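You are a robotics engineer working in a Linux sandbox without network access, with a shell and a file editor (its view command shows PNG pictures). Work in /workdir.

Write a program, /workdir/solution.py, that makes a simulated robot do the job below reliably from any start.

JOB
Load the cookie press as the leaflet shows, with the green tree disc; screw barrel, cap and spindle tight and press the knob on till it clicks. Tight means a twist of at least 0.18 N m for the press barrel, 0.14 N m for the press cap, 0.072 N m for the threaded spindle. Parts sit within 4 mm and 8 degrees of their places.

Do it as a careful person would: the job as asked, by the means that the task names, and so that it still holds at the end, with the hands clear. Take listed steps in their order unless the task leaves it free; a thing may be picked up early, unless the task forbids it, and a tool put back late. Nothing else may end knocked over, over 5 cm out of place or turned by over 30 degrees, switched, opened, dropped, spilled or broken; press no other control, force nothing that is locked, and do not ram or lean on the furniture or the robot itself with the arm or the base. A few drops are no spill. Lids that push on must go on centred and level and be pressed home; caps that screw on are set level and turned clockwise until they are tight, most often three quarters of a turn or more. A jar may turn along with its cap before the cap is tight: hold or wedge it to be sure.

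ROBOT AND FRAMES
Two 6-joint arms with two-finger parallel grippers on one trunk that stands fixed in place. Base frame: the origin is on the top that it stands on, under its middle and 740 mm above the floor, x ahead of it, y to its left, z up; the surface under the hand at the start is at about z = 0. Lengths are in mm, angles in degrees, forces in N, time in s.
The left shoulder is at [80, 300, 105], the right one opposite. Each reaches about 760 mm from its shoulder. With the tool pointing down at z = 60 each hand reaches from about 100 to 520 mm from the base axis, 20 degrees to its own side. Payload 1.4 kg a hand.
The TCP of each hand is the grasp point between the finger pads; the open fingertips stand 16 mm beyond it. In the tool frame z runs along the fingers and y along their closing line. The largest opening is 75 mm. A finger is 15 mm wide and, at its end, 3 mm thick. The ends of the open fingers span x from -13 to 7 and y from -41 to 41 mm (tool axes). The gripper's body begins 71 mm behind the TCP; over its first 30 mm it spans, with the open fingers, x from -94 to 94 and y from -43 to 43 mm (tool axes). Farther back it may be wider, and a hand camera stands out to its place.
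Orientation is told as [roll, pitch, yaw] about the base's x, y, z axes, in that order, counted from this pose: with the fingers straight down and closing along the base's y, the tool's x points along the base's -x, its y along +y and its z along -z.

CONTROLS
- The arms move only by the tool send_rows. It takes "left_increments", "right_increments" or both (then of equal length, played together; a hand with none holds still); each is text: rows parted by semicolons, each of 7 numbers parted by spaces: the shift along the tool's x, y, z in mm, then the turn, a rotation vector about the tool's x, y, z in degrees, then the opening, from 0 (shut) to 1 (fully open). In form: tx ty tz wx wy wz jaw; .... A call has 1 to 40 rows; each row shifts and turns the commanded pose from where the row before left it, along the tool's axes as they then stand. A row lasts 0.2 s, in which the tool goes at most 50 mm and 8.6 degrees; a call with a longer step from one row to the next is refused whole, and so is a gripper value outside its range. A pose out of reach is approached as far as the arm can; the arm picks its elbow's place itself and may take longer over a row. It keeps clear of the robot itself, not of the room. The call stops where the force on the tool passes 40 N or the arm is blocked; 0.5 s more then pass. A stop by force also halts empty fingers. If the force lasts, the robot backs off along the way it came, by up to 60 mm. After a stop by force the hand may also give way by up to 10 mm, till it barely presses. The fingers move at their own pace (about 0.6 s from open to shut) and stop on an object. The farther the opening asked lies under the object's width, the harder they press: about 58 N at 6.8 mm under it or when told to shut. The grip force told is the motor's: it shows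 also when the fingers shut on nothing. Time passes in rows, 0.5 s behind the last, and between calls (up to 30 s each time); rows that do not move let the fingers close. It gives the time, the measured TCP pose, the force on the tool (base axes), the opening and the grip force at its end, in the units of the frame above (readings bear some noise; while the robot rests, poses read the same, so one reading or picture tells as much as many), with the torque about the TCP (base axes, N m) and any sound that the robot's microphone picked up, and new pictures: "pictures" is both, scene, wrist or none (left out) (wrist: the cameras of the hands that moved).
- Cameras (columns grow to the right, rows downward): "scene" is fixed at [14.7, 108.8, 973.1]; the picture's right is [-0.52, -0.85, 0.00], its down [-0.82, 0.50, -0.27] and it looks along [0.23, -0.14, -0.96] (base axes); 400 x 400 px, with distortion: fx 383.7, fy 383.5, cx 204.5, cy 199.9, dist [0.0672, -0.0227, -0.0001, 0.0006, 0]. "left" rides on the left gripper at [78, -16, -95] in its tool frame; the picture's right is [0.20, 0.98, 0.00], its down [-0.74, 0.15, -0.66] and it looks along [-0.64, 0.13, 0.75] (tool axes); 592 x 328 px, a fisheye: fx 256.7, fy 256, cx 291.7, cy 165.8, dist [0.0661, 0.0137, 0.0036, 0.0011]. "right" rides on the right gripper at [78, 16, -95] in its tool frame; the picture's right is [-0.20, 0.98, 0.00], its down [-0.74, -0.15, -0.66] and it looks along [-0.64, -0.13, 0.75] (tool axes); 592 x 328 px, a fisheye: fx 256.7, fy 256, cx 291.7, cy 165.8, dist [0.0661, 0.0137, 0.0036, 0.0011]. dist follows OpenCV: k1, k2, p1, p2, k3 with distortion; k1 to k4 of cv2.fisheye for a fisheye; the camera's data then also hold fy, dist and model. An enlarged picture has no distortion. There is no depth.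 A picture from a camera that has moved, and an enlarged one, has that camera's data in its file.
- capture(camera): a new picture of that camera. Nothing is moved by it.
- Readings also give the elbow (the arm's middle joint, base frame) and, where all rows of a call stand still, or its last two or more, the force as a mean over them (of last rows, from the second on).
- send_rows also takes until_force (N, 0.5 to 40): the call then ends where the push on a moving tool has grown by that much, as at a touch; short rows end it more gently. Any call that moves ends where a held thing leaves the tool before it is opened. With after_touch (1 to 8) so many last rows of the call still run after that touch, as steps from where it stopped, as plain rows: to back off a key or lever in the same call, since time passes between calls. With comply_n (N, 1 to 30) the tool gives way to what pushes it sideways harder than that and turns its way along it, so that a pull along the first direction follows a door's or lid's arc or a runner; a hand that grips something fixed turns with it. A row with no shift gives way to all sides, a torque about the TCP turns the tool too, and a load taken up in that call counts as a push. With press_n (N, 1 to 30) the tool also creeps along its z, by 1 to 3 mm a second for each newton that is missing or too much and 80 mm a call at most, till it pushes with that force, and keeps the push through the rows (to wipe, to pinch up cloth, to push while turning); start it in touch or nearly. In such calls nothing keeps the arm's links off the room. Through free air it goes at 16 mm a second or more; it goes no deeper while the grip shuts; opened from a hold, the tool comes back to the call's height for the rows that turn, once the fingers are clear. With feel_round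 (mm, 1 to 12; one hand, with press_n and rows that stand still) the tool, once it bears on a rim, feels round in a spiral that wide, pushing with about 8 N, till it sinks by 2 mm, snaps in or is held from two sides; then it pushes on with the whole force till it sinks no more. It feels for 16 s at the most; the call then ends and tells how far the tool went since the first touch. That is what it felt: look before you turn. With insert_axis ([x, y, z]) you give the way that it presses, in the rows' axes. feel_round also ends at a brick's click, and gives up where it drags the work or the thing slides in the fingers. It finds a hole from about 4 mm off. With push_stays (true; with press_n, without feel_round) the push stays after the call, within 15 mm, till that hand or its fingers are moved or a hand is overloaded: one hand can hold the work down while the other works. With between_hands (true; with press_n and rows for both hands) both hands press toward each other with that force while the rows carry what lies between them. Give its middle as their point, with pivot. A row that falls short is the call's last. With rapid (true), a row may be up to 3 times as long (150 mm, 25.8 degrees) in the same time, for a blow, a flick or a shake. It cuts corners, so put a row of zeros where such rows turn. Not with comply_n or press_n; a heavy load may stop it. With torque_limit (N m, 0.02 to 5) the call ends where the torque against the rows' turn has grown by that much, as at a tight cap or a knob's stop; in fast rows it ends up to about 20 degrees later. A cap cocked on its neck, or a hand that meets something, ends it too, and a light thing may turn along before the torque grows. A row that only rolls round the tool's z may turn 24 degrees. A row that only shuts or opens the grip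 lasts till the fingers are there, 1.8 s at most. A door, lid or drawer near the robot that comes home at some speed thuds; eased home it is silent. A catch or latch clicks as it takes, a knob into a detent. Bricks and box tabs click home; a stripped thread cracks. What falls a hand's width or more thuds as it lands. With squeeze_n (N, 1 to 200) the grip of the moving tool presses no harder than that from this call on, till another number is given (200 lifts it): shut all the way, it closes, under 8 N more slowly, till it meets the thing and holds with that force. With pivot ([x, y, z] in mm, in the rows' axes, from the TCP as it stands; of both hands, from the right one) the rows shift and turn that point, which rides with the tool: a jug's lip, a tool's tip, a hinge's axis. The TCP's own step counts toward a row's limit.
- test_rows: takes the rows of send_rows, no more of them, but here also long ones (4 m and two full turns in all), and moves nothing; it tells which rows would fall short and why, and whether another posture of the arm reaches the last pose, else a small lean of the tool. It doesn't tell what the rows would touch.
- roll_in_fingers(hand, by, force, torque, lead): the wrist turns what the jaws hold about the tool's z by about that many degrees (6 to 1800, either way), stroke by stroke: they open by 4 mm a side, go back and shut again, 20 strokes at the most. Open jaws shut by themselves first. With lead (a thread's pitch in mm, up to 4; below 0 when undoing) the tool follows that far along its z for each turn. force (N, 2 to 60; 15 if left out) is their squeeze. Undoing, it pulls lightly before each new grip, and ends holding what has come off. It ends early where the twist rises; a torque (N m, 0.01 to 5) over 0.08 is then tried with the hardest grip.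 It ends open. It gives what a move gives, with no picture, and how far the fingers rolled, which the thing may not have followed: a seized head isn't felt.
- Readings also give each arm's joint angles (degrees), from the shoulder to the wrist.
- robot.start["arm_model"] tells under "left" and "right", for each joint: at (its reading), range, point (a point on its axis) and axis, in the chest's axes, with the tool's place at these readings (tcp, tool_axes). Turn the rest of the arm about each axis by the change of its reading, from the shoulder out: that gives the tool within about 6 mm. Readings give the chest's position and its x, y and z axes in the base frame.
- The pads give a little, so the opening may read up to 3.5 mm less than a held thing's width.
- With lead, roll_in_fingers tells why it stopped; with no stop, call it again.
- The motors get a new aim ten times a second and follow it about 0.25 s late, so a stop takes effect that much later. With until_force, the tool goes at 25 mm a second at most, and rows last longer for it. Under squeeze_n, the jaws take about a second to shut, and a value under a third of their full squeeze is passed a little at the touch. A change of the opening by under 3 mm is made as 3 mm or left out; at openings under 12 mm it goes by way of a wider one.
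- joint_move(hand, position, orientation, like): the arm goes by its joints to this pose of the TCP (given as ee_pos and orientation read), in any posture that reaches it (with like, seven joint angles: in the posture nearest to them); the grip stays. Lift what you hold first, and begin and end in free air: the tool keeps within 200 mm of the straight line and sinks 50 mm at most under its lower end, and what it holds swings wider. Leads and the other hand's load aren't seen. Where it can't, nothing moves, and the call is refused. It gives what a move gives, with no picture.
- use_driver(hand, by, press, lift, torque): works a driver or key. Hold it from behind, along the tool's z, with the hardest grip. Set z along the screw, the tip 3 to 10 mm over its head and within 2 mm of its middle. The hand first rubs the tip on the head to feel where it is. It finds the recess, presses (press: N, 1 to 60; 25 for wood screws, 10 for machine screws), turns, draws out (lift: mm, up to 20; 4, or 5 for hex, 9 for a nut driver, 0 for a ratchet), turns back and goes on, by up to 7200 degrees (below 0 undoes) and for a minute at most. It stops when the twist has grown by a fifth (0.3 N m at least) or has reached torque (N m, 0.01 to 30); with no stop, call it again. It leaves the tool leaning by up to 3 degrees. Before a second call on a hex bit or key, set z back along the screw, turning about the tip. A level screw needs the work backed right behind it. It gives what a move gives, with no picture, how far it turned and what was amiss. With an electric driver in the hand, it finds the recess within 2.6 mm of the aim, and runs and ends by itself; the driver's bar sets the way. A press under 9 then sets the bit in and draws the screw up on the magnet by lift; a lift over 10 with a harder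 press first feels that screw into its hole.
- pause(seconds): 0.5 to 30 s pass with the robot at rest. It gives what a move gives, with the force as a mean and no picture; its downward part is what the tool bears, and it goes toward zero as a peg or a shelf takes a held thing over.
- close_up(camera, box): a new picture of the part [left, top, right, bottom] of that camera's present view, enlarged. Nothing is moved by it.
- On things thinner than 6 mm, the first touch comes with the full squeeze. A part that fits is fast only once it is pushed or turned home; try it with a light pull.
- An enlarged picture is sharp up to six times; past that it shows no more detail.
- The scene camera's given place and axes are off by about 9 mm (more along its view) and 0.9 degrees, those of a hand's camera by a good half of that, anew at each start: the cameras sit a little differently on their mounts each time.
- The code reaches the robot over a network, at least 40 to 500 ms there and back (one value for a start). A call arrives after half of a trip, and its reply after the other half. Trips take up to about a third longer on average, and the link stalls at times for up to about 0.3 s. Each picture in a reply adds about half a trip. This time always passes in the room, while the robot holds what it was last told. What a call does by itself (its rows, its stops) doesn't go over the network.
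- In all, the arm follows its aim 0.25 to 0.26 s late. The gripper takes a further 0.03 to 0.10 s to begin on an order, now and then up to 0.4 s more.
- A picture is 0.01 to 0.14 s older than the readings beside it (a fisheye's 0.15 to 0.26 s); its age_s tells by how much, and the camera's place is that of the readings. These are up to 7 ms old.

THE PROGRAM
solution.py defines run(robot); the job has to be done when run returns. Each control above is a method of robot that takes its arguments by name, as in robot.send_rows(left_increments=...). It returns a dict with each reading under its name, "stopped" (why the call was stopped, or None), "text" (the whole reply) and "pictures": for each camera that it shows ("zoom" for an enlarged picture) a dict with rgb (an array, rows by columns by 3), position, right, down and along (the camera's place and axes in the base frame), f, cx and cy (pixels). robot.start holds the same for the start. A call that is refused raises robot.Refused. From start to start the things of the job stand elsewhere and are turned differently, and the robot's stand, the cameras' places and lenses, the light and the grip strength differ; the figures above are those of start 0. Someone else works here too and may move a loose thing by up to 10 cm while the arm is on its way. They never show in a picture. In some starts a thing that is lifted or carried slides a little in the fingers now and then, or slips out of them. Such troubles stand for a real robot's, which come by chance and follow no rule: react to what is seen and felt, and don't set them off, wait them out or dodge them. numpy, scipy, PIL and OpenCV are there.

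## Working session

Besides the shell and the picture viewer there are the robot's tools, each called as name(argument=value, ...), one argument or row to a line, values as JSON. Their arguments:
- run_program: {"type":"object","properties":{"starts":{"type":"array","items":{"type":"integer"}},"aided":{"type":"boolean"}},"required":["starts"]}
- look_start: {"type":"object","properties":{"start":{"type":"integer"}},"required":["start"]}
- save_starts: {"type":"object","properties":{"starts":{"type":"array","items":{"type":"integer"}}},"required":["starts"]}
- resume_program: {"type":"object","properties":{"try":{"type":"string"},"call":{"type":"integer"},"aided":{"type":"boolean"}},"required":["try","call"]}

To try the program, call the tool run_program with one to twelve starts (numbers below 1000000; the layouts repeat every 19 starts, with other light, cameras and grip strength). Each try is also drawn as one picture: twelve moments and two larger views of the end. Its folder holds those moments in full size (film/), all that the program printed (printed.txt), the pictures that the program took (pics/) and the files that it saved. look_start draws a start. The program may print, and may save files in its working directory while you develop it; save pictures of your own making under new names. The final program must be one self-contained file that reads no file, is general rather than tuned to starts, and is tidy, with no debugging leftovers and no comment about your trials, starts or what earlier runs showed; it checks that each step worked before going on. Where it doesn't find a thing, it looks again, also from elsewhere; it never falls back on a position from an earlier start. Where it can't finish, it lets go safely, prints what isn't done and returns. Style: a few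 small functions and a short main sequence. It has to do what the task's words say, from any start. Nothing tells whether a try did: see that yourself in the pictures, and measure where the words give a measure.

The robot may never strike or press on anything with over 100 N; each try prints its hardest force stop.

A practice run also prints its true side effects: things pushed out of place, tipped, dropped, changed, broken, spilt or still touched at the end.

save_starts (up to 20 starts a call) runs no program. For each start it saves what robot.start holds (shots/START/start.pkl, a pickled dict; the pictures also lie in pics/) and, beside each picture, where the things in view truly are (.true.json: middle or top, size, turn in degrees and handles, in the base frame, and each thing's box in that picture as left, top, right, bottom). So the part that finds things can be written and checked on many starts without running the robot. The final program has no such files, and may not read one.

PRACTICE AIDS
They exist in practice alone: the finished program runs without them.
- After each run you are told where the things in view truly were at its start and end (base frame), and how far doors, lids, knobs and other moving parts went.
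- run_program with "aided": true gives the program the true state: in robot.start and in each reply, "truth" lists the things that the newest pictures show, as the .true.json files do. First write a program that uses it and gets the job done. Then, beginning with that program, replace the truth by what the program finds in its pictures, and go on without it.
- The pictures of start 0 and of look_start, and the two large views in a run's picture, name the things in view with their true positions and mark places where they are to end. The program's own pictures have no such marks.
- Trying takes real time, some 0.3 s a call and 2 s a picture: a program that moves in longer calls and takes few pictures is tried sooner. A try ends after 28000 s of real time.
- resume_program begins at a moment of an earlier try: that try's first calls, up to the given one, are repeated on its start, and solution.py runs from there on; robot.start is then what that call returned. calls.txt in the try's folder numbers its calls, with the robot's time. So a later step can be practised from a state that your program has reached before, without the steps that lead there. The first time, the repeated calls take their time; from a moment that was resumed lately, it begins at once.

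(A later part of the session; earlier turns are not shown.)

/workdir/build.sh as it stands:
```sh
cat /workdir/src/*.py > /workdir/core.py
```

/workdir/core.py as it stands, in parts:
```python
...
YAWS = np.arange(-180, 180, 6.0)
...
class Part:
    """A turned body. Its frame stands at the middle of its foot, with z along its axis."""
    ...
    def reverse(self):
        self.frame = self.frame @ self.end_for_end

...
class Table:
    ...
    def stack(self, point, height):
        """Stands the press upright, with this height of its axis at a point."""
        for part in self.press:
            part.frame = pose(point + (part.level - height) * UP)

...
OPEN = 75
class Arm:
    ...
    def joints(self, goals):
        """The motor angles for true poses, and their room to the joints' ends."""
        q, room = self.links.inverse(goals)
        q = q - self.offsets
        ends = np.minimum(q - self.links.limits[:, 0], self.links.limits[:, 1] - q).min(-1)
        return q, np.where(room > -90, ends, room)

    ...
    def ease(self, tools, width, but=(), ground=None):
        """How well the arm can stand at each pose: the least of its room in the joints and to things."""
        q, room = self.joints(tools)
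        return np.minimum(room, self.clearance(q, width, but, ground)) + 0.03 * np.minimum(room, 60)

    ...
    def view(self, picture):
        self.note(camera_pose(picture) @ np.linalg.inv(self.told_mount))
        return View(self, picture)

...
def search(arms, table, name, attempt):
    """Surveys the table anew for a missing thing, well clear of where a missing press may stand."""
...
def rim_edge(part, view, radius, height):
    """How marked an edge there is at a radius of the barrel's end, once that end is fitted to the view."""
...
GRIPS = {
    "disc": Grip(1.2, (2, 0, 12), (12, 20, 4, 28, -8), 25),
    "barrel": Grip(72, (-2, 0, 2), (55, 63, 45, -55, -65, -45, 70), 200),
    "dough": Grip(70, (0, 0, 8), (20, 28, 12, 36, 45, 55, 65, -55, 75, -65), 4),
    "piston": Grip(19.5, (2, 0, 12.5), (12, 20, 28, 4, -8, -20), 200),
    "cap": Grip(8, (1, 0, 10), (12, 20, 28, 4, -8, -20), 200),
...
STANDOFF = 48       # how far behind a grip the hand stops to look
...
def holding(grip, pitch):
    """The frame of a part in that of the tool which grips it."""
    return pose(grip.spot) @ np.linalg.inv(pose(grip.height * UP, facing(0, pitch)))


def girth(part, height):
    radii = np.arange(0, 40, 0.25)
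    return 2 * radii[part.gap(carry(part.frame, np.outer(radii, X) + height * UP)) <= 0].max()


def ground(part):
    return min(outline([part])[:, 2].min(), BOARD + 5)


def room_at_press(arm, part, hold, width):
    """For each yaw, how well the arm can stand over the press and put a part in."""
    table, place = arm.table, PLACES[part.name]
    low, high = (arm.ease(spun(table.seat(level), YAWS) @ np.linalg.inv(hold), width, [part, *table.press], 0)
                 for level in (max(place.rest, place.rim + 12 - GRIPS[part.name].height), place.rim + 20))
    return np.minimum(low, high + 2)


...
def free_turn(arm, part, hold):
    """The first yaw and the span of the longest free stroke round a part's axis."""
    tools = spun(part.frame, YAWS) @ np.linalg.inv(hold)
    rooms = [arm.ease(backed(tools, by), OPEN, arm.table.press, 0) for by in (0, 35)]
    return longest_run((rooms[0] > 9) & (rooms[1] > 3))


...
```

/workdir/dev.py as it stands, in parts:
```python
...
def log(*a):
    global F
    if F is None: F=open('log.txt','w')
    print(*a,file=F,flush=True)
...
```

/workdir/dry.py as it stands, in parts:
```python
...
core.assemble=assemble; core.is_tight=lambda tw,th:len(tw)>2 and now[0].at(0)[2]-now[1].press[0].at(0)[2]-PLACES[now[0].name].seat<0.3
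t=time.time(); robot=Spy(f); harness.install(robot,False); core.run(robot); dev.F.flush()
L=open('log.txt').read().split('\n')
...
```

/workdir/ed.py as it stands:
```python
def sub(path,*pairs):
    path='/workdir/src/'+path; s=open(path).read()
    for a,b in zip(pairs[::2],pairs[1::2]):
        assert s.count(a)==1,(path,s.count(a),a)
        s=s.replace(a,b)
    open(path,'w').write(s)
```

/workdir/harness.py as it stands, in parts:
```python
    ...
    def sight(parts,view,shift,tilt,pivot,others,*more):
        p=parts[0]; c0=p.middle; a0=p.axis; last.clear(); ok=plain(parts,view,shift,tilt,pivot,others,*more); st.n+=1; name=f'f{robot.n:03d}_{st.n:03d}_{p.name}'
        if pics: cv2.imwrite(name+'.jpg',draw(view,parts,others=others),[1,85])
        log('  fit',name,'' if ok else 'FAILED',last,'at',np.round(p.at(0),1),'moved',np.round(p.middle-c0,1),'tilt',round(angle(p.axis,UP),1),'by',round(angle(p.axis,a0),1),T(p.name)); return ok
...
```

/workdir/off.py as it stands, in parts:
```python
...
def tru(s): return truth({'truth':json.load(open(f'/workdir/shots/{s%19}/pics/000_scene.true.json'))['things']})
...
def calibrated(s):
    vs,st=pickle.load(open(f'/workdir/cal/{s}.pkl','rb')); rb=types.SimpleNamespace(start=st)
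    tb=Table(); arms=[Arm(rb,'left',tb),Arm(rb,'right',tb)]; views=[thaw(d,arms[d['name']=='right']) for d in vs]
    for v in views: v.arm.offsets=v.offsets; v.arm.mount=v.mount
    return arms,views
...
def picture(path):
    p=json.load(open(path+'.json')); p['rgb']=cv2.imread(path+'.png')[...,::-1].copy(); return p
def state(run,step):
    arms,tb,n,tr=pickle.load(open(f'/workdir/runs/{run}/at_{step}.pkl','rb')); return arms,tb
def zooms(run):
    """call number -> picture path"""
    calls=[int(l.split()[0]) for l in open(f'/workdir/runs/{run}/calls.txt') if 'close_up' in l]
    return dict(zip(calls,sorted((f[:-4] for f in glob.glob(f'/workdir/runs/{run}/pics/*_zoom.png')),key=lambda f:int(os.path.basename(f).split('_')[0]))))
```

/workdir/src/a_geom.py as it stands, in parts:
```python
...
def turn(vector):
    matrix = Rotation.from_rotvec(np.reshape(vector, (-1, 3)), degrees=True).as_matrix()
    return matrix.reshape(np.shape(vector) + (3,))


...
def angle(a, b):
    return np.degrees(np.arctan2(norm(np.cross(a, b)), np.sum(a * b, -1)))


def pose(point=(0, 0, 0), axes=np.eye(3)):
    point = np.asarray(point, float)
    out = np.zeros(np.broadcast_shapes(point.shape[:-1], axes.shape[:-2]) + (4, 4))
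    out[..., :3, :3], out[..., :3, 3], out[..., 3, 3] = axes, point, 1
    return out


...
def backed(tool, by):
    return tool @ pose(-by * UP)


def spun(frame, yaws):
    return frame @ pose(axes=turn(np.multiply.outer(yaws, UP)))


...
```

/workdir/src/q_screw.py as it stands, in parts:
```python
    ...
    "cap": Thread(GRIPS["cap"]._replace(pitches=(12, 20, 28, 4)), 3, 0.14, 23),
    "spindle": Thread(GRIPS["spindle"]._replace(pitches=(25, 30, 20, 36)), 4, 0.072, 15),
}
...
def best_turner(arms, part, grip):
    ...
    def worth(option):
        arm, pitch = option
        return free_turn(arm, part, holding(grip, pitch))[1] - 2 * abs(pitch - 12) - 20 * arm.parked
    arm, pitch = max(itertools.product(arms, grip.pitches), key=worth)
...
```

```bash
cd /workdir && export OMP_NUM_THREADS=1; (for n in $(seq 18 -1 0); do python dry.py $n 1 2>&1 | tail -4; done > tmp/o2) & cd /workdir; cat > t_span.py <<'EOF'
from off import *
arms,_=calibrated(1); tb=arms[0].table
for a in arms: a.offsets=np.zeros(6)
tb.floor=BOARD
print([ (np.round(tru(s)['ring']['centre'][:2]).tolist()) for s in range(19)])
ring=Part('ring',frame=pose()); sp=Part('spindle'); tb.parts={'ring':ring,'spindle':sp}; tb.press=[ring]
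tb.add(sp,128)
g=THREADS['spindle'].grip
for x in (190,210,230,250,280,310,340):
    row=[]
    for y in (-220,-190,-160,-130,-100,-70,-40,0):
        tb.stack(np.array([x,y,0.]),0)
        row.append(' '.join(f'{a.name[0]}'+'/'.join(f'{free_turn(a,sp,holding(g,p))[1]:.0f}' for p in (25,30,36,45)) for a in arms[1:]) +' l'+str(max(free_turn(arms[0],sp,holding(g,p))[1] for p in (25,30,36,45))))
    print(x,' | '.join(row))
EOF
python t_span.py; wait; grep -v "^The press is" tmp/o2
```

```text
[[188.0, -46.0], [236.0, -147.0], [235.0, -29.0], [257.0, -38.0], [242.0, -25.0], [211.0, 25.0], [263.0, -42.0], [229.0, -93.0], [229.0, -25.0], [195.0, 18.0], [236.0, -84.0], [231.0, 2.0], [220.0, -37.0], [264.0, -28.0], [214.0, 57.0], [236.0, -54.0], [263.0, -30.0], [178.0, 18.0], [200.0, -79.0]]
190 r0/0/18/24 l66 | r0/6/36/36 l78 | r0/36/48/54 l96 | r18/54/66/72 l102 | r42/66/78/78 l108 | r54/72/84/96 l90 | r54/78/90/102 l96 | r60/84/96/96 l96
210 r0/6/30/36 l60 | r0/24/48/48 l78 | r0/48/60/66 l96 | r36/60/72/78 l102 | r48/72/84/90 l102 | r54/78/90/102 l108 | r60/84/96/108 l108 | r54/78/96/108 l108
230 r0/30/48/54 l48 | r0/42/54/66 l78 | r30/54/66/78 l90 | r42/66/78/90 l102 | r54/72/84/90 l108 | r60/84/96/96 l108 | r60/78/90/102 l108 | r60/84/96/108 l108
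250 r0/48/60/66 l48 | r24/60/72/72 l72 | r36/60/72/84 l90 | r48/72/84/90 l96 | r54/78/90/96 l102 | r60/78/90/102 l102 | r60/84/96/108 l108 | r54/78/96/108 l108
280 r42/66/78/78 l30 | r42/66/78/90 l60 | r54/78/90/90 l84 | r54/78/90/96 l90 | r60/84/96/102 l102 | r60/84/96/102 l108 | r54/84/96/108 l102 | r48/78/96/108 l108
310 r48/72/84/96 l0.0 | r60/72/84/96 l54 | r60/78/90/96 l72 | r60/78/96/102 l84 | r60/78/96/102 l96 | r60/84/96/108 l102 | r54/78/96/108 l108 | r36/72/90/108 l108
340 r60/78/90/102 l0.0 | r60/78/90/102 l24 | r60/78/96/102 l60 | r60/84/96/108 l78 | r60/84/96/108 l90 | r54/78/96/108 l96 | r42/72/96/108 l102 | r6/66/90/108 l108
18 486 calls 818 s cpu 21 views 16 l16.0/12 r14.5/-55 r14.5/-55 l15.5/28 r14.9/12 r15.5/12 r15.7/30 r11.0/28 | r12:150 r12:150 l36:90 | l18.4 r14.6 l16.6 r18.8 r18.6 l18.2 r18.0 r19.3 l14.2 l14.0
17 532 calls 864 s cpu 24 views 16 l16.0/12 n0/- l16.0/-100A l13.0/70 l15.5/28 r15.5/20 r16.0/12 r16.0/30 l15.0/35 | l12:150 r12:138 r30:78 | l18.1 l17.7 l-6.4 l18.9 l17.8 r18.1 r19.3 r17.6 l17.5
16 514 calls 819 s cpu 19 views 16 l16.0/12 l12.2/-65 l12.2/-65 l15.5/28 r15.5/20 r15.5/20 r15.7/30 r15.0/35 | l12:138 r20:138 r30:72 | l18.0 l17.6 l1.8 l19.0 l18.3 l17.3 r18.0 r19.3 r14.0 l14.0
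15 493 calls 814 s cpu 18 views 16 l16.0/12 l10.4/-65 l10.4/-65 l15.5/28 r16.0/12 r16.0/12 r16.0/30 l14.2/35 | l12:150 r12:150 l30:84 | l18.0 r14.9 l-6.3 l19.0 l18.3 l17.7 r18.4 r19.4 l14.0 l18.9
14 479 calls 785 s cpu 14 views 16 l16.0/12 r12.2/-55 r12.2/-55 l16.0/20 l16.0/12 r16.0/12 r16.0/30 r15.1/28 | r12:150 r12:138 r36:102 | l19.3 r14.6 l19.2 r18.9 r18.4 l18.4 l18.6 r19.3 r18.4 r17.4
13 481 calls 793 s cpu 24 views 16 l16.0/12 r8.6/70 r8.6/70 l15.5/28 r15.5/20 r16.0/12 r16.0/30 l13.5/35 | r12:150 r12:150 r30:90 | l18.1 r6.8 l16.8 r18.7 l17.5 r18.0 r19.2 r17.5 l19.0
12 492 calls 798 s cpu 17 views 16 l16.0/12 r9.3/70 r9.3/70 l15.5/28 r15.3/12 r16.0/12 r16.0/30 r14.4/35 | r12:150 r12:150 r30:84 | l18.0 l-7.8 l17.8 r19.0 l17.4 r18.3 r19.3 r16.8 l14.0
11 482 calls 781 s cpu 14 views 16 l16.0/12 l13.3/-55 l13.3/-55 l15.5/28 r16.0/12 r16.0/12 r16.0/30 r15.7/28 | l12:150 r12:150 r30:96 | l18.4 l16.4 l16.1 l18.9 l18.5 l17.7 r18.4 r19.4 r17.7 r15.4
10 522 calls 884 s cpu 17 views 16 l16.0/12 l5.9/-65 r16.0/-100A r14.0/-65 l15.4/28 r16.0/12 r15.5/12 r16.0/30 r5.2/-36 | r12:150 r12:150 l36:72 | l17.7 r14.1 l7.5 r19.0 r18.5 l17.9 r18.2 r19.3 l13.9 r12.3 l14.0
9 521 calls 845 s cpu 20 views 16 l16.0/12 l3.1/-65 l16.0/-100A l3.2/-65 l16.0/20 r15.5/20 r16.0/12 r16.0/30 l14.5/28 | l12:150 r12:138 r30:78 | l18.6 l17.5 l-4.2 l18.7 l18.4 l17.8 r18.3 r19.1 r17.4 l18.9
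8 498 calls 811 s cpu 20 views 16 l16.0/12 l2.8/70 l15.5/100A l14.0/-65 l15.5/28 r16.0/12 r15.9/12 r16.0/30 r14.7/28 | l12:150 r12:150 r30:96 | l18.3 l17.9 l7.2 l19.0 l18.4 l17.8 r18.4 r19.4 r17.7 r14.7
7 524 calls 872 s cpu 21 views 16 l16.0/12 n0/- l15.5/100A l14.0/-65 l15.5/28 r15.0/28 r16.0/12 r16.0/30 r15.0/35 | r12:150 r12:150 l36:72 | l18.6 l19.1 l-25.2 l18.9 l18.6 l18.2 r18.0 r19.3 l14.1 l14.1
6 503 calls 822 s cpu 23 views 16 l16.0/12 l16.0/55 l16.0/55 l13.0/65 l13.0/65 r13.3/28 r16.0/12 r16.0/30 r14.2/35 | r12:150 r12:150 r30:84 | l18.1 l16.6 l16.5 l18.7 l18.0 r18.1 r19.2 r17.5 l14.2
5 504 calls 819 s cpu 23 views 16 l15.9/12 n0/- l14.0/95A l12.5/63 l15.5/28 r16.0/12 r16.0/12 r16.0/30 r16.0/28 | l12:150 r12:150 r30:96 | l18.3 r15.0 l-8.7 l18.7 l17.2 r18.4 r19.1 r17.5 r17.3
4 504 calls 827 s cpu 20 views 16 l16.0/12 l14.5/-55 l14.5/-55 l15.5/28 r15.4/20 r15.5/20 r16.0/30 r14.3/35 | r12:150 r12:150 r30:78 | l18.1 l17.0 l9.4 l18.9 l18.8 l18.1 r18.4 r19.5 r15.8 l14.1
3 493 calls 812 s cpu 25 views 16 l16.0/12 l14.5/63 l14.5/63 l12.5/125 l12.5/125 r16.0/12 r15.5/12 r16.0/30 r14.4/35 | r12:150 r12:150 r30:84 | l18.0 l15.7 l17.6 l19.0 l17.7 l18.5 r18.1 r19.3 r17.6 l14.1
2 512 calls 851 s cpu 21 views 16 l16.0/12 n0/- r14.8/100A r12.9/-65 l15.5/28 r16.0/12 r16.0/12 r16.0/30 r15.0/35 | r12:150 r12:150 r30:90 | l18.2 l-7.8 l17.4 r19.3 r18.6 l18.0 r18.9 r19.5 r17.5 l14.0
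spindle: the right arm can't reach there
spindle: the right arm can't reach there
Stopped: gave up on the spindle. Not done: spindle, knob.
1 565 calls 898 s cpu 23 views 16 l15.7/12 l7.2/-65 l7.2/-65 r15.5/28 r16.0/12 r16.0/12 r15.4/30 | r12:150 r12:150 r30:66 r20:0.0 r20:0.0 r20:0.0 r20:0.0 r20:0.0 r20:0.0 r20:0.0 | r15.0 r18.6 l-5.3 l19.0 l18.6 r17.6 r18.0 r19.1 l14.0
0 544 calls 890 s cpu 27 views 16 l16.0/12 l2.7/70 l5.0/80A l14.0/-65 l15.5/28 r16.0/12 r16.0/12 r16.0/30 l5.9/-45 | l12:138 r12:150 r30:78 | l17.9 r8.0 l14.0 l19.0 l18.2 l17.5 r18.7 r19.6 r14.2 l16.4 l17.2
```

```bash
cd /workdir && export OMP_NUM_THREADS=1; python - <<'EOF'
from ed import sub
sub('q_screw.py',"""        return free_turn(arm, part, holding(grip, pitch))[1] - 2 * abs(pitch - 12) - 20 * arm.parked""","""        return free_turn(arm, part, holding(grip, pitch))[1] * (1 - abs(pitch - 12) / 60) * (1 - 0.15 * arm.parked)""",
"pitches=(25, 30, 20, 36)","pitches=(25, 30, 20, 36, 45)")
EOF
sh build.sh; cat > tmp/dbg.py <<'EOF'
_st=core.stance
def st(arms,part,aside):
    r=_st(arms,part,aside)
    if part.name=='barrel' and not aside:
        print('barrel',part.middle,part.axis)
        grip=GRIPS['barrel']; turns=spun(np.eye(4),YAWS); width=girth(part,grip.height)+9
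        for arm in arms:
          for pitch in grip.pitches:
            hold=holding(grip,pitch); tools=part.frame@turns@np.linalg.inv(hold); tools=tools[tools[:,2,2]<-0.3]
            a=arm.ease(tools,width,[part],ground(part)); b=arm.ease(backed(tools,STANDOFF),OPEN,[],ground(part))+3; k=np.minimum(a,b).argmax()
            print('  ',arm.name,pitch,np.round([a[k],b[k],arm.joints(tools[k])[1],room_at_press(arm,part,hold,width).max()],1),arm.joints(tools[k])[0].round())
    return r
core.stance=st
EOF
sed "s#^t=time.time(); robot=Spy#exec(open('/workdir/tmp/dbg.py').read())\nt=time.time(); robot=Spy#" dry.py > dry2.py; python dry2.py 9 1
```

```text
barrel [259.21 155.24  32.85] [ 0.76  0.65 -0.01]
   left 55 [-20.3 -11.1  16.9  26.2] [ -6.  21. 136.  33.  19.   1.]
   left 63 [-16.6  -4.7  18.4  25.9] [ -7.  11. 147.  12.  20.  20.]
   left 45 [-22.  -16.9  29.9  26.5] [  0.  27. 119.  58.  38.  12.]
   left -55 [-3.4 -2.8 -2.  26. ] [  23.   19.  107.   79.   63. -120.]
   left -65 [ 5.1  5.1  4.9 19.8] [  29.   15.  110.   73.   70. -113.]
   left -45 [ -8.9 -10.7  -6.2  26. ] [  20.   29.   99.   89.   59. -124.]
   left 70 [-13.9 -10.9   8.2  18.8] [20. 30. 98. 80. 83. 62.]
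   right 55 [-92.7 -89.7 -90.   26.3] [ 68.  82.   5. 131. 108.  61.]
   right 63 [-92.7 -89.7 -90.   26.1] [ 70.  82.   5. 129. 113.  59.]
   right 45 [-92.7 -89.7 -90.   26.6] [ 65.  82.   5. 131. 101.  59.]
   right -55 [-92.7 -89.7 -90.   26. ] [  62.   79.    1.  124.   79. -162.]
   right -65 [-92.7 -89.7 -90.   21.4] [  63.   73.   11.  115.   82. -160.]
   right -45 [-92.7 -89.7 -90.   25.9] [  61.   79.    3.  129.   77. -164.]
   right 70 [-92.7 -89.7 -90.   19. ] [ 72.  82.   5. 128. 118.  57.]
barrel [300.22  59.57  11.39] [0.71 0.71 0.  ]
   left 55 [-18.3  -5.7  43.   26.2] [ 18.  22. 122.  25.  45.  55.]
   left 63 [-6.5 11.1 52.6 25.9] [ 21.  18. 122.  27.  55.  62.]
   left 45 [-42.6 -29.8  26.   26.5] [ 15.  28. 125.  15.  28.  43.]
   left -55 [-16.6  -4.4   8.1  26. ] [  30.    8.  128.   30.   49. -110.]
   left -65 [ 5.2 14.3 16.5 25. ] [  35.    3.  131.   24.   60. -101.]
   left -45 [-34.9 -34.9   2.   26. ] [  28.   25.  105.   60.   45. -116.]
   left 70 [ 2.5 21.1 49.1 18.8] [ 24.  13. 126.  24.  62.  67.]
   right 55 [-92.7 -89.7 -90.   26.3] [ 63.  85.   9. 132. 118.  57.]
   right 63 [-92.7 -89.7 -90.   26.1] [ 65.  86.   9. 131. 124.  54.]
   right 45 [-92.7 -89.7 -90.   26.6] [ 59.  85.   9. 133. 111.  53.]
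   right -55 [-92.7 -89.7 -90.   26. ] [  54.   80.    4.  128.   86. -173.]
   right -65 [-55.8 -89.7 -54.1  21.4] [  54.   70.   21.  114.   87. -172.]
   right -45 [-92.7 -89.7 -90.   25.9] [  53.   81.    7.  133.   85. -175.]
   right 70 [-92.7 -89.7 -90.   19. ] [ 66.  86.  10. 129. 130.  52.]
The press is loaded, tight and has its knob on.
9 521 calls 845 s cpu 26 views 16 l16.0/12 l3.1/-65 l16.0/-100A l3.2/-65 l16.0/20 r15.5/20 r16.0/12 r16.0/30 l14.5/28 | l12:150 r12:138 r30:78 | l18.6 l17.5 l-4.2 l18.7 l18.4 l17.8 r18.3 r19.1 r17.4 l18.9
```

```bash
cd /workdir && cat t_rim2.py; cat t_find2.py | head -40; cat solution.py
```

```text
from off import *
import re
core.SECTIONS['barrel']=[(21, 0), (22.6, 0), (23.4, 1.5), (22.6, 9), (22.6, 96), (23.4, 103.5), (22.6, 105), (21.8, 105), (21, 104.2)]
def profile(v,p,h):
    r=np.arange(19.95,24,0.1)
    px=v.project(carry(p.frame,(r[:,None,None]*(turn(np.arange(0,360,2.)[:,None]*UP)@X)+h*UP).reshape(-1,3))).reshape(len(r),-1,2)
    t=cv2.remap(v.tones,px.astype(np.float32),None,cv2.INTER_LINEAR)[:,v.clear(px).all(0)]
    t=ndimage.uniform_filter1d(t,3,1)
    s=norm(np.diff(t,axis=0)); s/=s.max(0)+0.01
    return s.mean(1)
F=pose(105*UP,turn(180*X)); ser=[]
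for run,k,flip in (('024_start2',1,0),('024_start9',0,1),('024_start11',1,1)):
    arms,tb=state(run,'barrel'); Z=zooms(run); arm=arms[k]; arm.width=62
    L=[l for l in open(f'runs/{run}/log.txt') if re.search(r'fit f\d+_\d+_barrel',l)]
    for l in L[:: 1 if k else 2]:
        c=int(l.split()[1][1:4]); at=np.array(re.search(r'at \[([^]]*)',l)[1].split(),float); tilt=float(re.search(r'tilt (\S+)',l)[1])
        if tilt>10: continue
        v=arm.view(picture(Z[c]))
        if angle(v.eye-at-105*UP,UP)>65: continue
        out=[]
        for fl in (0,1):
            p=Part('barrel',frame=pose(at)@(F if fl else np.eye(4))); ok=sight([p],v,2,(2,2,0),p.centre,[]); 
            g=profile(v,p,0 if fl else 105); out.append((round(g[16:21].max(),2),round(g[8:13].max(),2),round(g[24:29].max(),2))); ser.append(scatter([(np.arange(20,23.95,0.1),g)],f'{run[4:]} {c} {fl} true {flip}',(200,110),(0,1)))
        print(run,c,flip,round(angle(v.eye-at-105*UP,UP)),round(norm(v.eye-at-105*UP)),np.array(out).tolist(),np.round(p.middle-at-52.5*UP,1),round(match([p],[v],[],3),2))
mont(ser,'tmp/m.png',8,1)
from off import *
show=sys.argv[1:]
for s in range(19):
    tb,dbg,t=pickle.load(open(f'tmp/table{s}.pkl','rb')); T=tru(s); G=pickle.load(open(f'ref/{s}.pkl','rb'))[1]; out=[]
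    for n,opt in dbg:
        if n not in T: continue
        p=tb.parts[n]
        def err(f):
            tl=angle(f[:3,2],UP); return norm(carry(f,p.height/2*UP)-carry(G,np.array(T[n]['centre']))),abs(min(tl,180-tl if n in ('barrel','dough') or 'disc' in n else 999)-min(T[n]['tilt'],180-T[n]['tilt']))
        e,te=err(p.frame)
        if e>7 or te>8: out.append(f'{n[:4]} {e:.0f}/{te:.0f}')
        if n in show: out.append('['+' '.join(f"{'*' if err(f)[0]<7 and err(f)[1]<9 else 'o' if err(f)[0]<15 else ''}{m*100:.0f},{sc*100:.0f}" for m,f,sc in opt)+']')
    print(s,f'{t:.0f}s',*out)
import sys; sys.path.insert(0,'/workdir')
from harness import *
def run(robot): dev_run(robot)
```

```bash
cd /workdir && export OMP_NUM_THREADS=1; cat > t_rim3.py <<'EOF'
from off import *
import re
F=pose(105*UP,turn(180*X))
for run,k,flip in (('024_start2',1,0),('024_start9',0,1),('024_start11',1,1)):
    arms,tb=state(run,'barrel'); Z=zooms(run); arm=arms[k]; arm.width=62; arm.load=None
    L=[l for l in open(f'runs/{run}/log.txt') if re.search(r'fit f\d+_\d+_barrel',l)]
    for l in L[::3]:
        c=int(l.split()[1][1:4]); at=np.array(re.search(r'at \[([^]]*)',l)[1].split(),float); tilt=float(re.search(r'tilt (\S+)',l)[1])
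        if tilt>10: continue
        v=arm.view(picture(Z[c]))
        if angle(v.eye-at-105*UP,UP)>65: continue
        p=Part('barrel',frame=pose(at)); ok=sight([p],v,2,(2,2,0),p.centre,[])
        a=rim_edge(p,v,21.8,105); p.reverse(); b=rim_edge(p,v,21,0)
        print(run,c,'upside down' if flip else 'upright',round(a,2),round(b,2),'OK' if (a>b)!=bool(flip) else 'WRONG')
EOF
python t_rim3.py
```

```text
024_start2 75 upright 0.75 0.17 OK
024_start2 125 upright 0.68 0.17 OK
024_start2 136 upright 0.74 0.2 OK
024_start2 158 upright 0.59 0.31 OK
024_start2 197 upright 0.57 0.33 OK
024_start9 112 upside down 0.19 0.65 OK
024_start9 158 upside down 0.23 0.71 OK
024_start9 199 upside down 0.26 0.55 OK
024_start9 239 upside down 0.28 0.57 OK
024_start9 271 upside down 0.23 0.64 OK
024_start9 309 upside down 0.36 0.5 OK
024_start11 69 upside down 0.17 0.71 OK
024_start11 82 upside down 0.29 0.54 OK
024_start11 90 upside down 0.29 0.5 OK
```

run_program(
  starts=[0,1,3,5,6,7,10,18],
  aided=true,
)

```text
start 0: the program ran to its end; ended at 1312 s after 569 calls; force stops 0; side effects: none; picture: runs/025_start0/film.png
truly, at the start (base frame, mm): press nose ring middle [188.0, -46.0, 11.0], turned -93.0 degrees; tree disc middle [187.0, 185.0, 23.0], turned -93.0 degrees; chilled dough log middle [274.0, 195.0, 47.0], turned -150.0 degrees; piston middle [202.0, -168.0, 19.0], turned 47.0 degrees; press barrel middle [382.0, 75.0, 24.0], turned 2.0 degrees; press cap middle [303.0, -167.0, 21.0], turned 50.0 degrees; threaded spindle middle [290.0, -250.0, 62.0], turned -90.0 degrees; press knob middle [141.0, -249.0, 18.0], turned -30.0 degrees; parts board middle [240.0, -200.0, 18.0], turned -90.0 degrees; disc board middle [242.0, 182.0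, 11.0], turned -93.0 degrees; star disc middle [190.0, 247.0, 23.0], turned -93.0 degrees; cross disc middle [183.0, 123.0, 23.0], turned -93.0 degrees; leaflet middle [498.0, -2.0, 133.0], turned -91.0 degrees; chip cookie middle [807.0, -150.0, 119.0], turned -83.0 degrees
truly, at the end (base frame, mm): press nose ring middle [155.0, -64.0, 11.0], turned -75.0 degrees; tree disc middle [156.0, -64.0, 11.0], turned -37.0 degrees; chilled dough log middle [274.0, 195.0, 47.0], turned -150.0 degrees; piston middle [202.0, -168.0, 19.0], turned 47.0 degrees; press barrel middle [122.0, -83.0, 57.0], turned -90.0 degrees; press cap middle [303.0, -167.0, 21.0], turned 50.0 degrees; threaded spindle middle [290.0, -250.0, 62.0], turned -90.0 degrees; press knob middle [141.0, -249.0, 18.0], turned -30.0 degrees; star disc middle [190.0, 247.0, 23.0], turned -93.0 degrees; parts board middle [240.0, -200.0, 18.0], turned -90.0 degrees; disc board middle [242.0, 182.0, 11.0], turned -93.0 degrees; cross disc middle [184.0, 123.0, 23.0], turned -93.0 degrees
barrel: the barrel doesn't go in
barrel: the press is not where it should be
barrel: the barrel is not where it should be
barrel: the barrel is not where it should be
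barrel: the barrel is not where it should be
barrel: the barrel is not where it should be
barrel: the barrel is not where it should be
barrel: the barrel is not where it should be
Stopped: gave up on the barrel. Not done: barrel, dough, piston, cap, spindle, knob.

start 1: the program ran to its end; ended at 1738 s after 862 calls; force stops 0; side effects: none; picture: runs/025_start1/film.png
truly, at the start (base frame, mm): press nose ring middle [236.0, -147.0, 11.0], turned -95.0 degrees; tree disc middle [242.0, 67.0, 23.0], turned -107.0 degrees; chilled dough log middle [310.0, 46.0, 47.0], turned 158.0 degrees; piston middle [243.0, -265.0, 19.0], turned -104.0 degrees; press barrel middle [339.0, -31.0, 31.0], turned 178.0 degrees; press cap middle [349.0, -204.0, 21.0], turned 95.0 degrees; threaded spindle middle [344.0, -347.0, 62.0], turned -88.0 degrees; press knob middle [258.0, -345.0, 18.0], turned -172.0 degrees; parts board middle [292.0, -298.0, 18.0], turned -88.0 degrees; leaflet middle [539.0, -123.0, 133.0], turned -90.0 degrees; star disc middle [259.0, 127.0, 23.0], turned -107.0 degrees; disc board middle [295.0, 52.0, 11.0], turned -107.0 degrees; cross disc middle [224.0, 8.0, 23.0], turned -107.0 degrees
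truly, at the end (base frame, mm): press nose ring middle [228.0, -204.0, 11.0], turned -38.0 degrees; piston middle [229.0, -205.0, 103.0], turned 74.0 degrees; press barrel middle [228.0, -204.0, 65.0], turned 51.0 degrees; press cap middle [261.0, -21.0, 21.0], turned 3.0 degrees; threaded spindle middle [234.0, -136.0, 34.0], turned 120.0 degrees; press knob middle [261.0, -378.0, 18.0], turned -164.0 degrees; parts board middle [286.0, -327.0, 18.0], turned -79.0 degrees; star disc middle [259.0, 127.0, 23.0], turned -107.0 degrees; cross disc middle [188.0, 80.0, 6.0], turned -114.0 degrees; disc board middle [295.0, 52.0, 11.0], turned -107.0 degrees; leaflet middle [539.0, -123.0, 133.0], turned -90.0 degrees
cap: the cap sits -3 mm high, 3 mm aside and 12 degrees askew
cap: the cap sits -5 mm high, 4 mm aside and 1 degrees askew
cap: the press is not where it should be
cap: the press is not where it should be
cap: the right arm was stopped (stopped in row 1 (right hand): the held thing left the tool; the commanded pose is now the measured one)
cap: the press is not where it should be
cap: the press is not where it should be
spindle: the press is not where it should be
spindle: the press is not where it should be
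spindle: the press is not where it should be
spindle: the press is not where it should be
spindle: the press is not where it should be
spindle: the press is not where it should be
spindle: the press is not where it should be
spindle: the press is not where it should be
Stopped: gave up on the spindle. Not done: spindle, knob.

start 3: the program ran to its end; ended at 941 s after 403 calls; force stops 0; side effects: none; picture: runs/025_start3/film.png
truly, at the start (base frame, mm): press nose ring middle [257.0, -38.0, 11.0], turned -100.0 degrees; tree disc middle [235.0, 160.0, 23.0], turned -90.0 degrees; chilled dough log middle [457.0, 194.0, 19.0], turned -97.0 degrees; piston middle [261.0, -146.0, 19.0], turned 110.0 degrees; press barrel middle [329.0, 90.0, 32.0], turned 157.0 degrees; press cap middle [352.0, -150.0, 21.0], turned 178.0 degrees; threaded spindle middle [340.0, -241.0, 62.0], turned -91.0 degrees; press knob middle [213.0, -238.0, 18.0], turned -111.0 degrees; parts board middle [290.0, -190.0, 18.0], turned -91.0 degrees; star disc middle [235.0, 222.0, 23.0], turned -90.0 degrees; disc board middle [290.0, 160.0, 11.0], turned -90.0 degrees; leaflet middle [544.0, -62.0, 133.0], turned -89.0 degrees; cross disc middle [235.0, 98.0, 23.0], turned -90.0 degrees
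truly, at the end (base frame, mm): press nose ring middle [304.0, 27.0, 29.0], turned -18.0 degrees; tree disc middle [304.0, 27.0, 28.0], turned -30.0 degrees; chilled dough log middle [457.0, 194.0, 19.0], turned -97.0 degrees; piston middle [261.0, -146.0, 19.0], turned 110.0 degrees; press barrel middle [323.0, 82.0, 33.0], turned -175.0 degrees; press cap middle [341.0, -195.0, 21.0], turned -164.0 degrees; threaded spindle middle [340.0, -241.0, 62.0], turned -91.0 degrees; press knob middle [213.0, -238.0, 18.0], turned -111.0 degrees; star disc middle [235.0, 222.0, 23.0], turned -90.0 degrees; parts board middle [290.0, -190.0, 18.0], turned -91.0 degrees; disc board middle [290.0, 160.0, 11.0], turned -90.0 degrees; cross disc middle [235.0, 98.0, 23.0], turned -90.0 degrees; leaflet middle [544.0, -62.0, 133.0], turned -89.0 degrees
barrel: the barrel doesn't go in
barrel: the press is not where it should be
barrel: the press is not where it should be
barrel: the press is not where it should be
barrel: the press is not where it should be
barrel: the press is not where it should be
barrel: the press is not where it should be
barrel: the press is not where it should be
Stopped: gave up on the barrel. Not done: barrel, dough, piston, cap, spindle, knob.

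start 5: the program ran to its end; ended at 1270 s after 633 calls; force stops 0; side effects: none; picture: runs/025_start5/film.png
truly, at the start (base frame, mm): press nose ring middle [211.0, 25.0, 11.0], turned -85.0 degrees; tree disc middle [185.0, 210.0, 23.0], turned -90.0 degrees; chilled dough log middle [256.0, 209.0, 47.0], turned -166.0 degrees; piston middle [190.0, -100.0, 19.0], turned -90.0 degrees; press barrel middle [324.0, 190.0, 32.0], turned 111.0 degrees; press cap middle [287.0, -64.0, 21.0], turned 91.0 degrees; threaded spindle middle [290.0, -200.0, 62.0], turned -90.0 degrees; press knob middle [288.0, -147.0, 18.0], turned -63.0 degrees; disc board middle [240.0, 210.0, 11.0], turned -90.0 degrees; star disc middle [185.0, 272.0, 23.0], turned -90.0 degrees; parts board middle [240.0, -150.0, 18.0], turned -90.0 degrees; leaflet middle [495.0, 59.0, 133.0], turned -92.0 degrees; cross disc middle [185.0, 148.0, 23.0], turned -90.0 degrees; chocolate cookie middle [794.0, 79.0, 119.0], turned -96.0 degrees
truly, at the end (base frame, mm): press nose ring middle [189.0, -8.0, 11.0], turned 137.0 degrees; tree disc middle [189.0, -8.0, 11.0], turned 65.0 degrees; chilled dough log middle [190.0, -8.0, 52.0], turned 21.0 degrees; piston middle [189.0, -7.0, 103.0], turned -123.0 degrees; press barrel middle [189.0, -8.0, 65.0], turned 169.0 degrees; press cap middle [189.0, -8.0, 119.0], turned -85.0 degrees; threaded spindle middle [189.0, -8.0, 166.0], turned -138.0 degrees; press knob middle [189.0, -8.0, 218.0], turned -117.0 degrees; star disc middle [185.0, 272.0, 23.0], turned -90.0 degrees; disc board middle [240.0, 210.0, 11.0], turned -90.0 degrees; parts board middle [240.0, -150.0, 18.0], turned -90.0 degrees; cross disc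 middle [185.0, 148.0, 23.0], turned -90.0 degrees; leaflet middle [495.0, 59.0, 133.0], turned -92.0 degrees
cap: the cap sits -2 mm high, 1 mm aside and 11 degrees askew
The press is loaded, tight and has its knob on.

start 6: the program ran to its end; ended at 1072 s after 508 calls; force stops 0; side effects: none; picture: runs/025_start6/film.png
truly, at the start (base frame, mm): press nose ring middle [263.0, -42.0, 11.0], turned -66.0 degrees; tree disc middle [241.0, 177.0, 23.0], turned -107.0 degrees; chilled dough log middle [421.0, 127.0, 40.0], turned 3.0 degrees; piston middle [293.0, -125.0, 19.0], turned 145.0 degrees; press barrel middle [303.0, 141.0, 32.0], turned 155.0 degrees; press cap middle [369.0, -138.0, 21.0], turned -171.0 degrees; threaded spindle middle [340.0, -250.0, 62.0], turned -90.0 degrees; press knob middle [270.0, -219.0, 18.0], turned 160.0 degrees; star disc middle [260.0, 236.0, 23.0], turned -107.0 degrees; parts board middle [290.0, -200.0, 18.0], turned -90.0 degrees; disc board middle [294.0, 160.0, 11.0], turned -107.0 degrees; cross disc middle [223.0, 117.0, 23.0], turned -107.0 degrees; leaflet middle [529.0, -35.0, 133.0], turned -91.0 degrees
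truly, at the end (base frame, mm): press nose ring middle [347.0, -18.0, 28.0], turned -23.0 degrees; tree disc middle [350.0, -14.0, 27.0], turned 145.0 degrees; chilled dough log middle [424.0, 127.0, 39.0], turned 4.0 degrees; piston middle [293.0, -125.0, 19.0], turned 145.0 degrees; press barrel middle [380.0, 31.0, 26.0], turned 147.0 degrees; press cap middle [369.0, -138.0, 21.0], turned -171.0 degrees; threaded spindle middle [340.0, -250.0, 62.0], turned -90.0 degrees; press knob middle [270.0, -219.0, 18.0], turned 160.0 degrees; star disc middle [261.0, 237.0, 23.0], turned -106.0 degrees; parts board middle [290.0, -200.0, 18.0], turned -90.0 degrees; disc board middle [297.0, 162.0, 11.0], turned -106.0 degrees; cross disc middle [225.0, 118.0, 23.0], turned -106.0 degrees
barrel: the barrel doesn't go in
barrel: the press is not where it should be
barrel: the press is not where it should be
barrel: the barrel is not where it should be
barrel: the barrel is not where it should be
barrel: the barrel is not where it should be
barrel: the barrel is not where it should be
barrel: the barrel is not where it should be
Stopped: gave up on the barrel. Not done: barrel, dough, piston, cap, spindle, knob.

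start 7: the program ran to its end; ended at 1252 s after 643 calls; force stops 0; side effects: none; picture: runs/025_start7/film.png
truly, at the start (base frame, mm): press nose ring middle [229.0, -93.0, 11.0], turned -94.0 degrees; tree disc middle [227.0, 102.0, 23.0], turned -89.0 degrees; chilled dough log middle [327.0, 149.0, 47.0], turned -89.0 degrees; piston middle [211.0, -182.0, 19.0], turned -70.0 degrees; press barrel middle [381.0, 41.0, 31.0], turned 95.0 degrees; press cap middle [306.0, -178.0, 21.0], turned -36.0 degrees; threaded spindle middle [340.0, -300.0, 62.0], turned -90.0 degrees; press knob middle [254.0, -272.0, 18.0], turned 19.0 degrees; parts board middle [290.0, -250.0, 18.0], turned -90.0 degrees; star disc middle [227.0, 164.0, 23.0], turned -89.0 degrees; leaflet middle [530.0, -73.0, 133.0], turned -89.0 degrees; disc board middle [282.0, 103.0, 11.0], turned -89.0 degrees; cross disc middle [228.0, 40.0, 23.0], turned -89.0 degrees
truly, at the end (base frame, mm): press nose ring middle [228.0, -88.0, 11.0], turned 148.0 degrees; tree disc middle [229.0, -88.0, 11.0], turned 113.0 degrees; chilled dough log middle [229.0, -88.0, 52.0], turned 108.0 degrees; piston middle [229.0, -89.0, 103.0], turned -48.0 degrees; press barrel middle [228.0, -88.0, 65.0], turned 87.0 degrees; press cap middle [228.0, -88.0, 119.0], turned 108.0 degrees; threaded spindle middle [228.0, -88.0, 166.0], turned -114.0 degrees; press knob middle [228.0, -88.0, 218.0], turned 132.0 degrees; parts board middle [290.0, -250.0, 18.0], turned -90.0 degrees; star disc middle [226.0, 164.0, 23.0], turned -89.0 degrees; disc board middle [282.0, 103.0, 11.0], turned -89.0 degrees; cross disc middle [228.0, 40.0, 23.0], turned -89.0 degrees; leaflet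 middle [530.0, -73.0, 133.0], turned -89.0 degrees
barrel: the barrel is not where it should be
The press is loaded, tight and has its knob on.

start 10: the program ran to its end; ended at 1355 s after 645 calls; force stops 0; side effects: none; picture: runs/025_start10/film.png
truly, at the start (base frame, mm): press nose ring middle [236.0, -84.0, 11.0], turned -110.0 degrees; tree disc middle [233.0, 106.0, 23.0], turned -87.0 degrees; chilled dough log middle [330.0, 156.0, 47.0], turned -87.0 degrees; piston middle [262.0, -239.0, 19.0], turned -51.0 degrees; press barrel middle [350.0, 79.0, 32.0], turned -127.0 degrees; press cap middle [348.0, -233.0, 21.0], turned 38.0 degrees; threaded spindle middle [341.0, -299.0, 62.0], turned -86.0 degrees; press knob middle [197.0, -299.0, 18.0], turned 110.0 degrees; parts board middle [288.0, -253.0, 18.0], turned -86.0 degrees; leaflet middle [536.0, -138.0, 133.0], turned -94.0 degrees; star disc middle [230.0, 168.0, 23.0], turned -87.0 degrees; disc board middle [288.0, 109.0, 11.0], turned -87.0 degrees; cross disc middle [236.0, 44.0, 23.0], turned -87.0 degrees
truly, at the end (base frame, mm): press nose ring middle [227.0, -118.0, 11.0], turned 152.0 degrees; piston middle [228.0, -117.0, 103.0], turned -88.0 degrees; press barrel middle [227.0, -118.0, 65.0], turned 91.0 degrees; press cap middle [106.0, -159.0, 13.0], turned -16.0 degrees; threaded spindle middle [341.0, -300.0, 62.0], turned -87.0 degrees; press knob middle [197.0, -299.0, 18.0], turned 110.0 degrees; parts board middle [288.0, -253.0, 18.0], turned -86.0 degrees; star disc middle [230.0, 168.0, 23.0], turned -87.0 degrees; disc board middle [288.0, 109.0, 11.0], turned -87.0 degrees; cross disc middle [236.0, 44.0, 23.0], turned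 -87.0 degrees; leaflet middle [536.0, -138.0, 133.0], turned -94.0 degrees
cap: the press is not where it should be
cap: the press is not where it should be
cap: the press is not where it should be
cap: the press is not where it should be
cap: the press is not where it should be
cap: the press is not where it should be
cap: the press is not where it should be
cap: the press is not where it should be
Stopped: gave up on the cap. Not done: cap, spindle, knob.

start 18: the program ran to its end; ended at 1015 s after 571 calls; force stops 0; side effects: none; picture: runs/025_start18/film.png
truly, at the start (base frame, mm): press nose ring middle [200.0, -79.0, 11.0], turned -67.0 degrees; tree disc middle [184.0, 101.0, 23.0], turned -87.0 degrees; chilled dough log middle [315.0, 141.0, 47.0], turned -4.0 degrees; piston middle [162.0, -238.0, 19.0], turned -19.0 degrees; press barrel middle [305.0, -1.0, 30.0], turned -160.0 degrees; press cap middle [300.0, -187.0, 21.0], turned -166.0 degrees; threaded spindle middle [290.0, -300.0, 62.0], turned -90.0 degrees; press knob middle [190.0, -300.0, 18.0], turned -90.0 degrees; parts board middle [240.0, -250.0, 18.0], turned -90.0 degrees; star disc middle [181.0, 163.0, 23.0], turned -87.0 degrees; disc board middle [239.0, 103.0, 11.0], turned -87.0 degrees; leaflet middle [489.0, -8.0, 133.0], turned -86.0 degrees; brown carton left top flap middle [320.0, 410.0, -187.0], turned to 0.0 degrees (shut 90.0, open 0.0); cross disc middle [187.0, 39.0, 23.0], turned -87.0 degrees; brown carton left wall middle [235.0, 410.0, -187.0], turned to 2.0 degrees (shut 90.0, open 0.0); brown carton left bottom flap middle [150.0, 410.0, -187.0], turned to 0.0 degrees (shut 90.0, open 0.0)
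truly, at the end (base frame, mm): press nose ring middle [196.0, -87.0, 11.0], turned 142.0 degrees; tree disc middle [197.0, -86.0, 11.0], turned 80.0 degrees; chilled dough log middle [197.0, -88.0, 52.0], turned -129.0 degrees; piston middle [196.0, -87.0, 103.0], turned -4.0 degrees; press barrel middle [196.0, -87.0, 65.0], turned -29.0 degrees; press cap middle [196.0, -87.0, 119.0], turned 1.0 degrees; threaded spindle middle [196.0, -87.0, 166.0], turned -54.0 degrees; press knob middle [196.0, -87.0, 218.0], turned 46.0 degrees; parts board middle [240.0, -250.0, 18.0], turned -90.0 degrees; star disc middle [181.0, 163.0, 23.0], turned -87.0 degrees; disc board middle [239.0, 104.0, 11.0], turned -87.0 degrees; cross disc middle [187.0, 39.0, 23.0], turned -87.0 degrees; brown carton left wall middle [235.0, 410.0, -187.0], turned to 2.0 degrees (shut 90.0, open 0.0); brown carton left top flap middle [320.0, 410.0, -187.0], turned to 0.0 degrees (shut 90.0, open 0.0); brown carton left bottom flap middle [150.0, 410.0, -187.0], turned to 0.0 degrees (shut 90.0, open 0.0); leaflet middle [489.0, -8.0, 133.0], turned -86.0 degrees
truly, parts that move: brown carton left top flap turns from 90 (shut) to 0 (open) degrees: 0 at the start, 0 to 0 on the way, 0 at the end; brown carton left wall turns from 90 (shut) to 0 (open) degrees: 2 at the start, 2 to 2 on the way, 2 at the end; brown carton left bottom flap turns from 90 (shut) to 0 (open) degrees: 0 at the start, 0 to 0 on the way, 0 at the end
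The press is loaded, tight and has its knob on.
```

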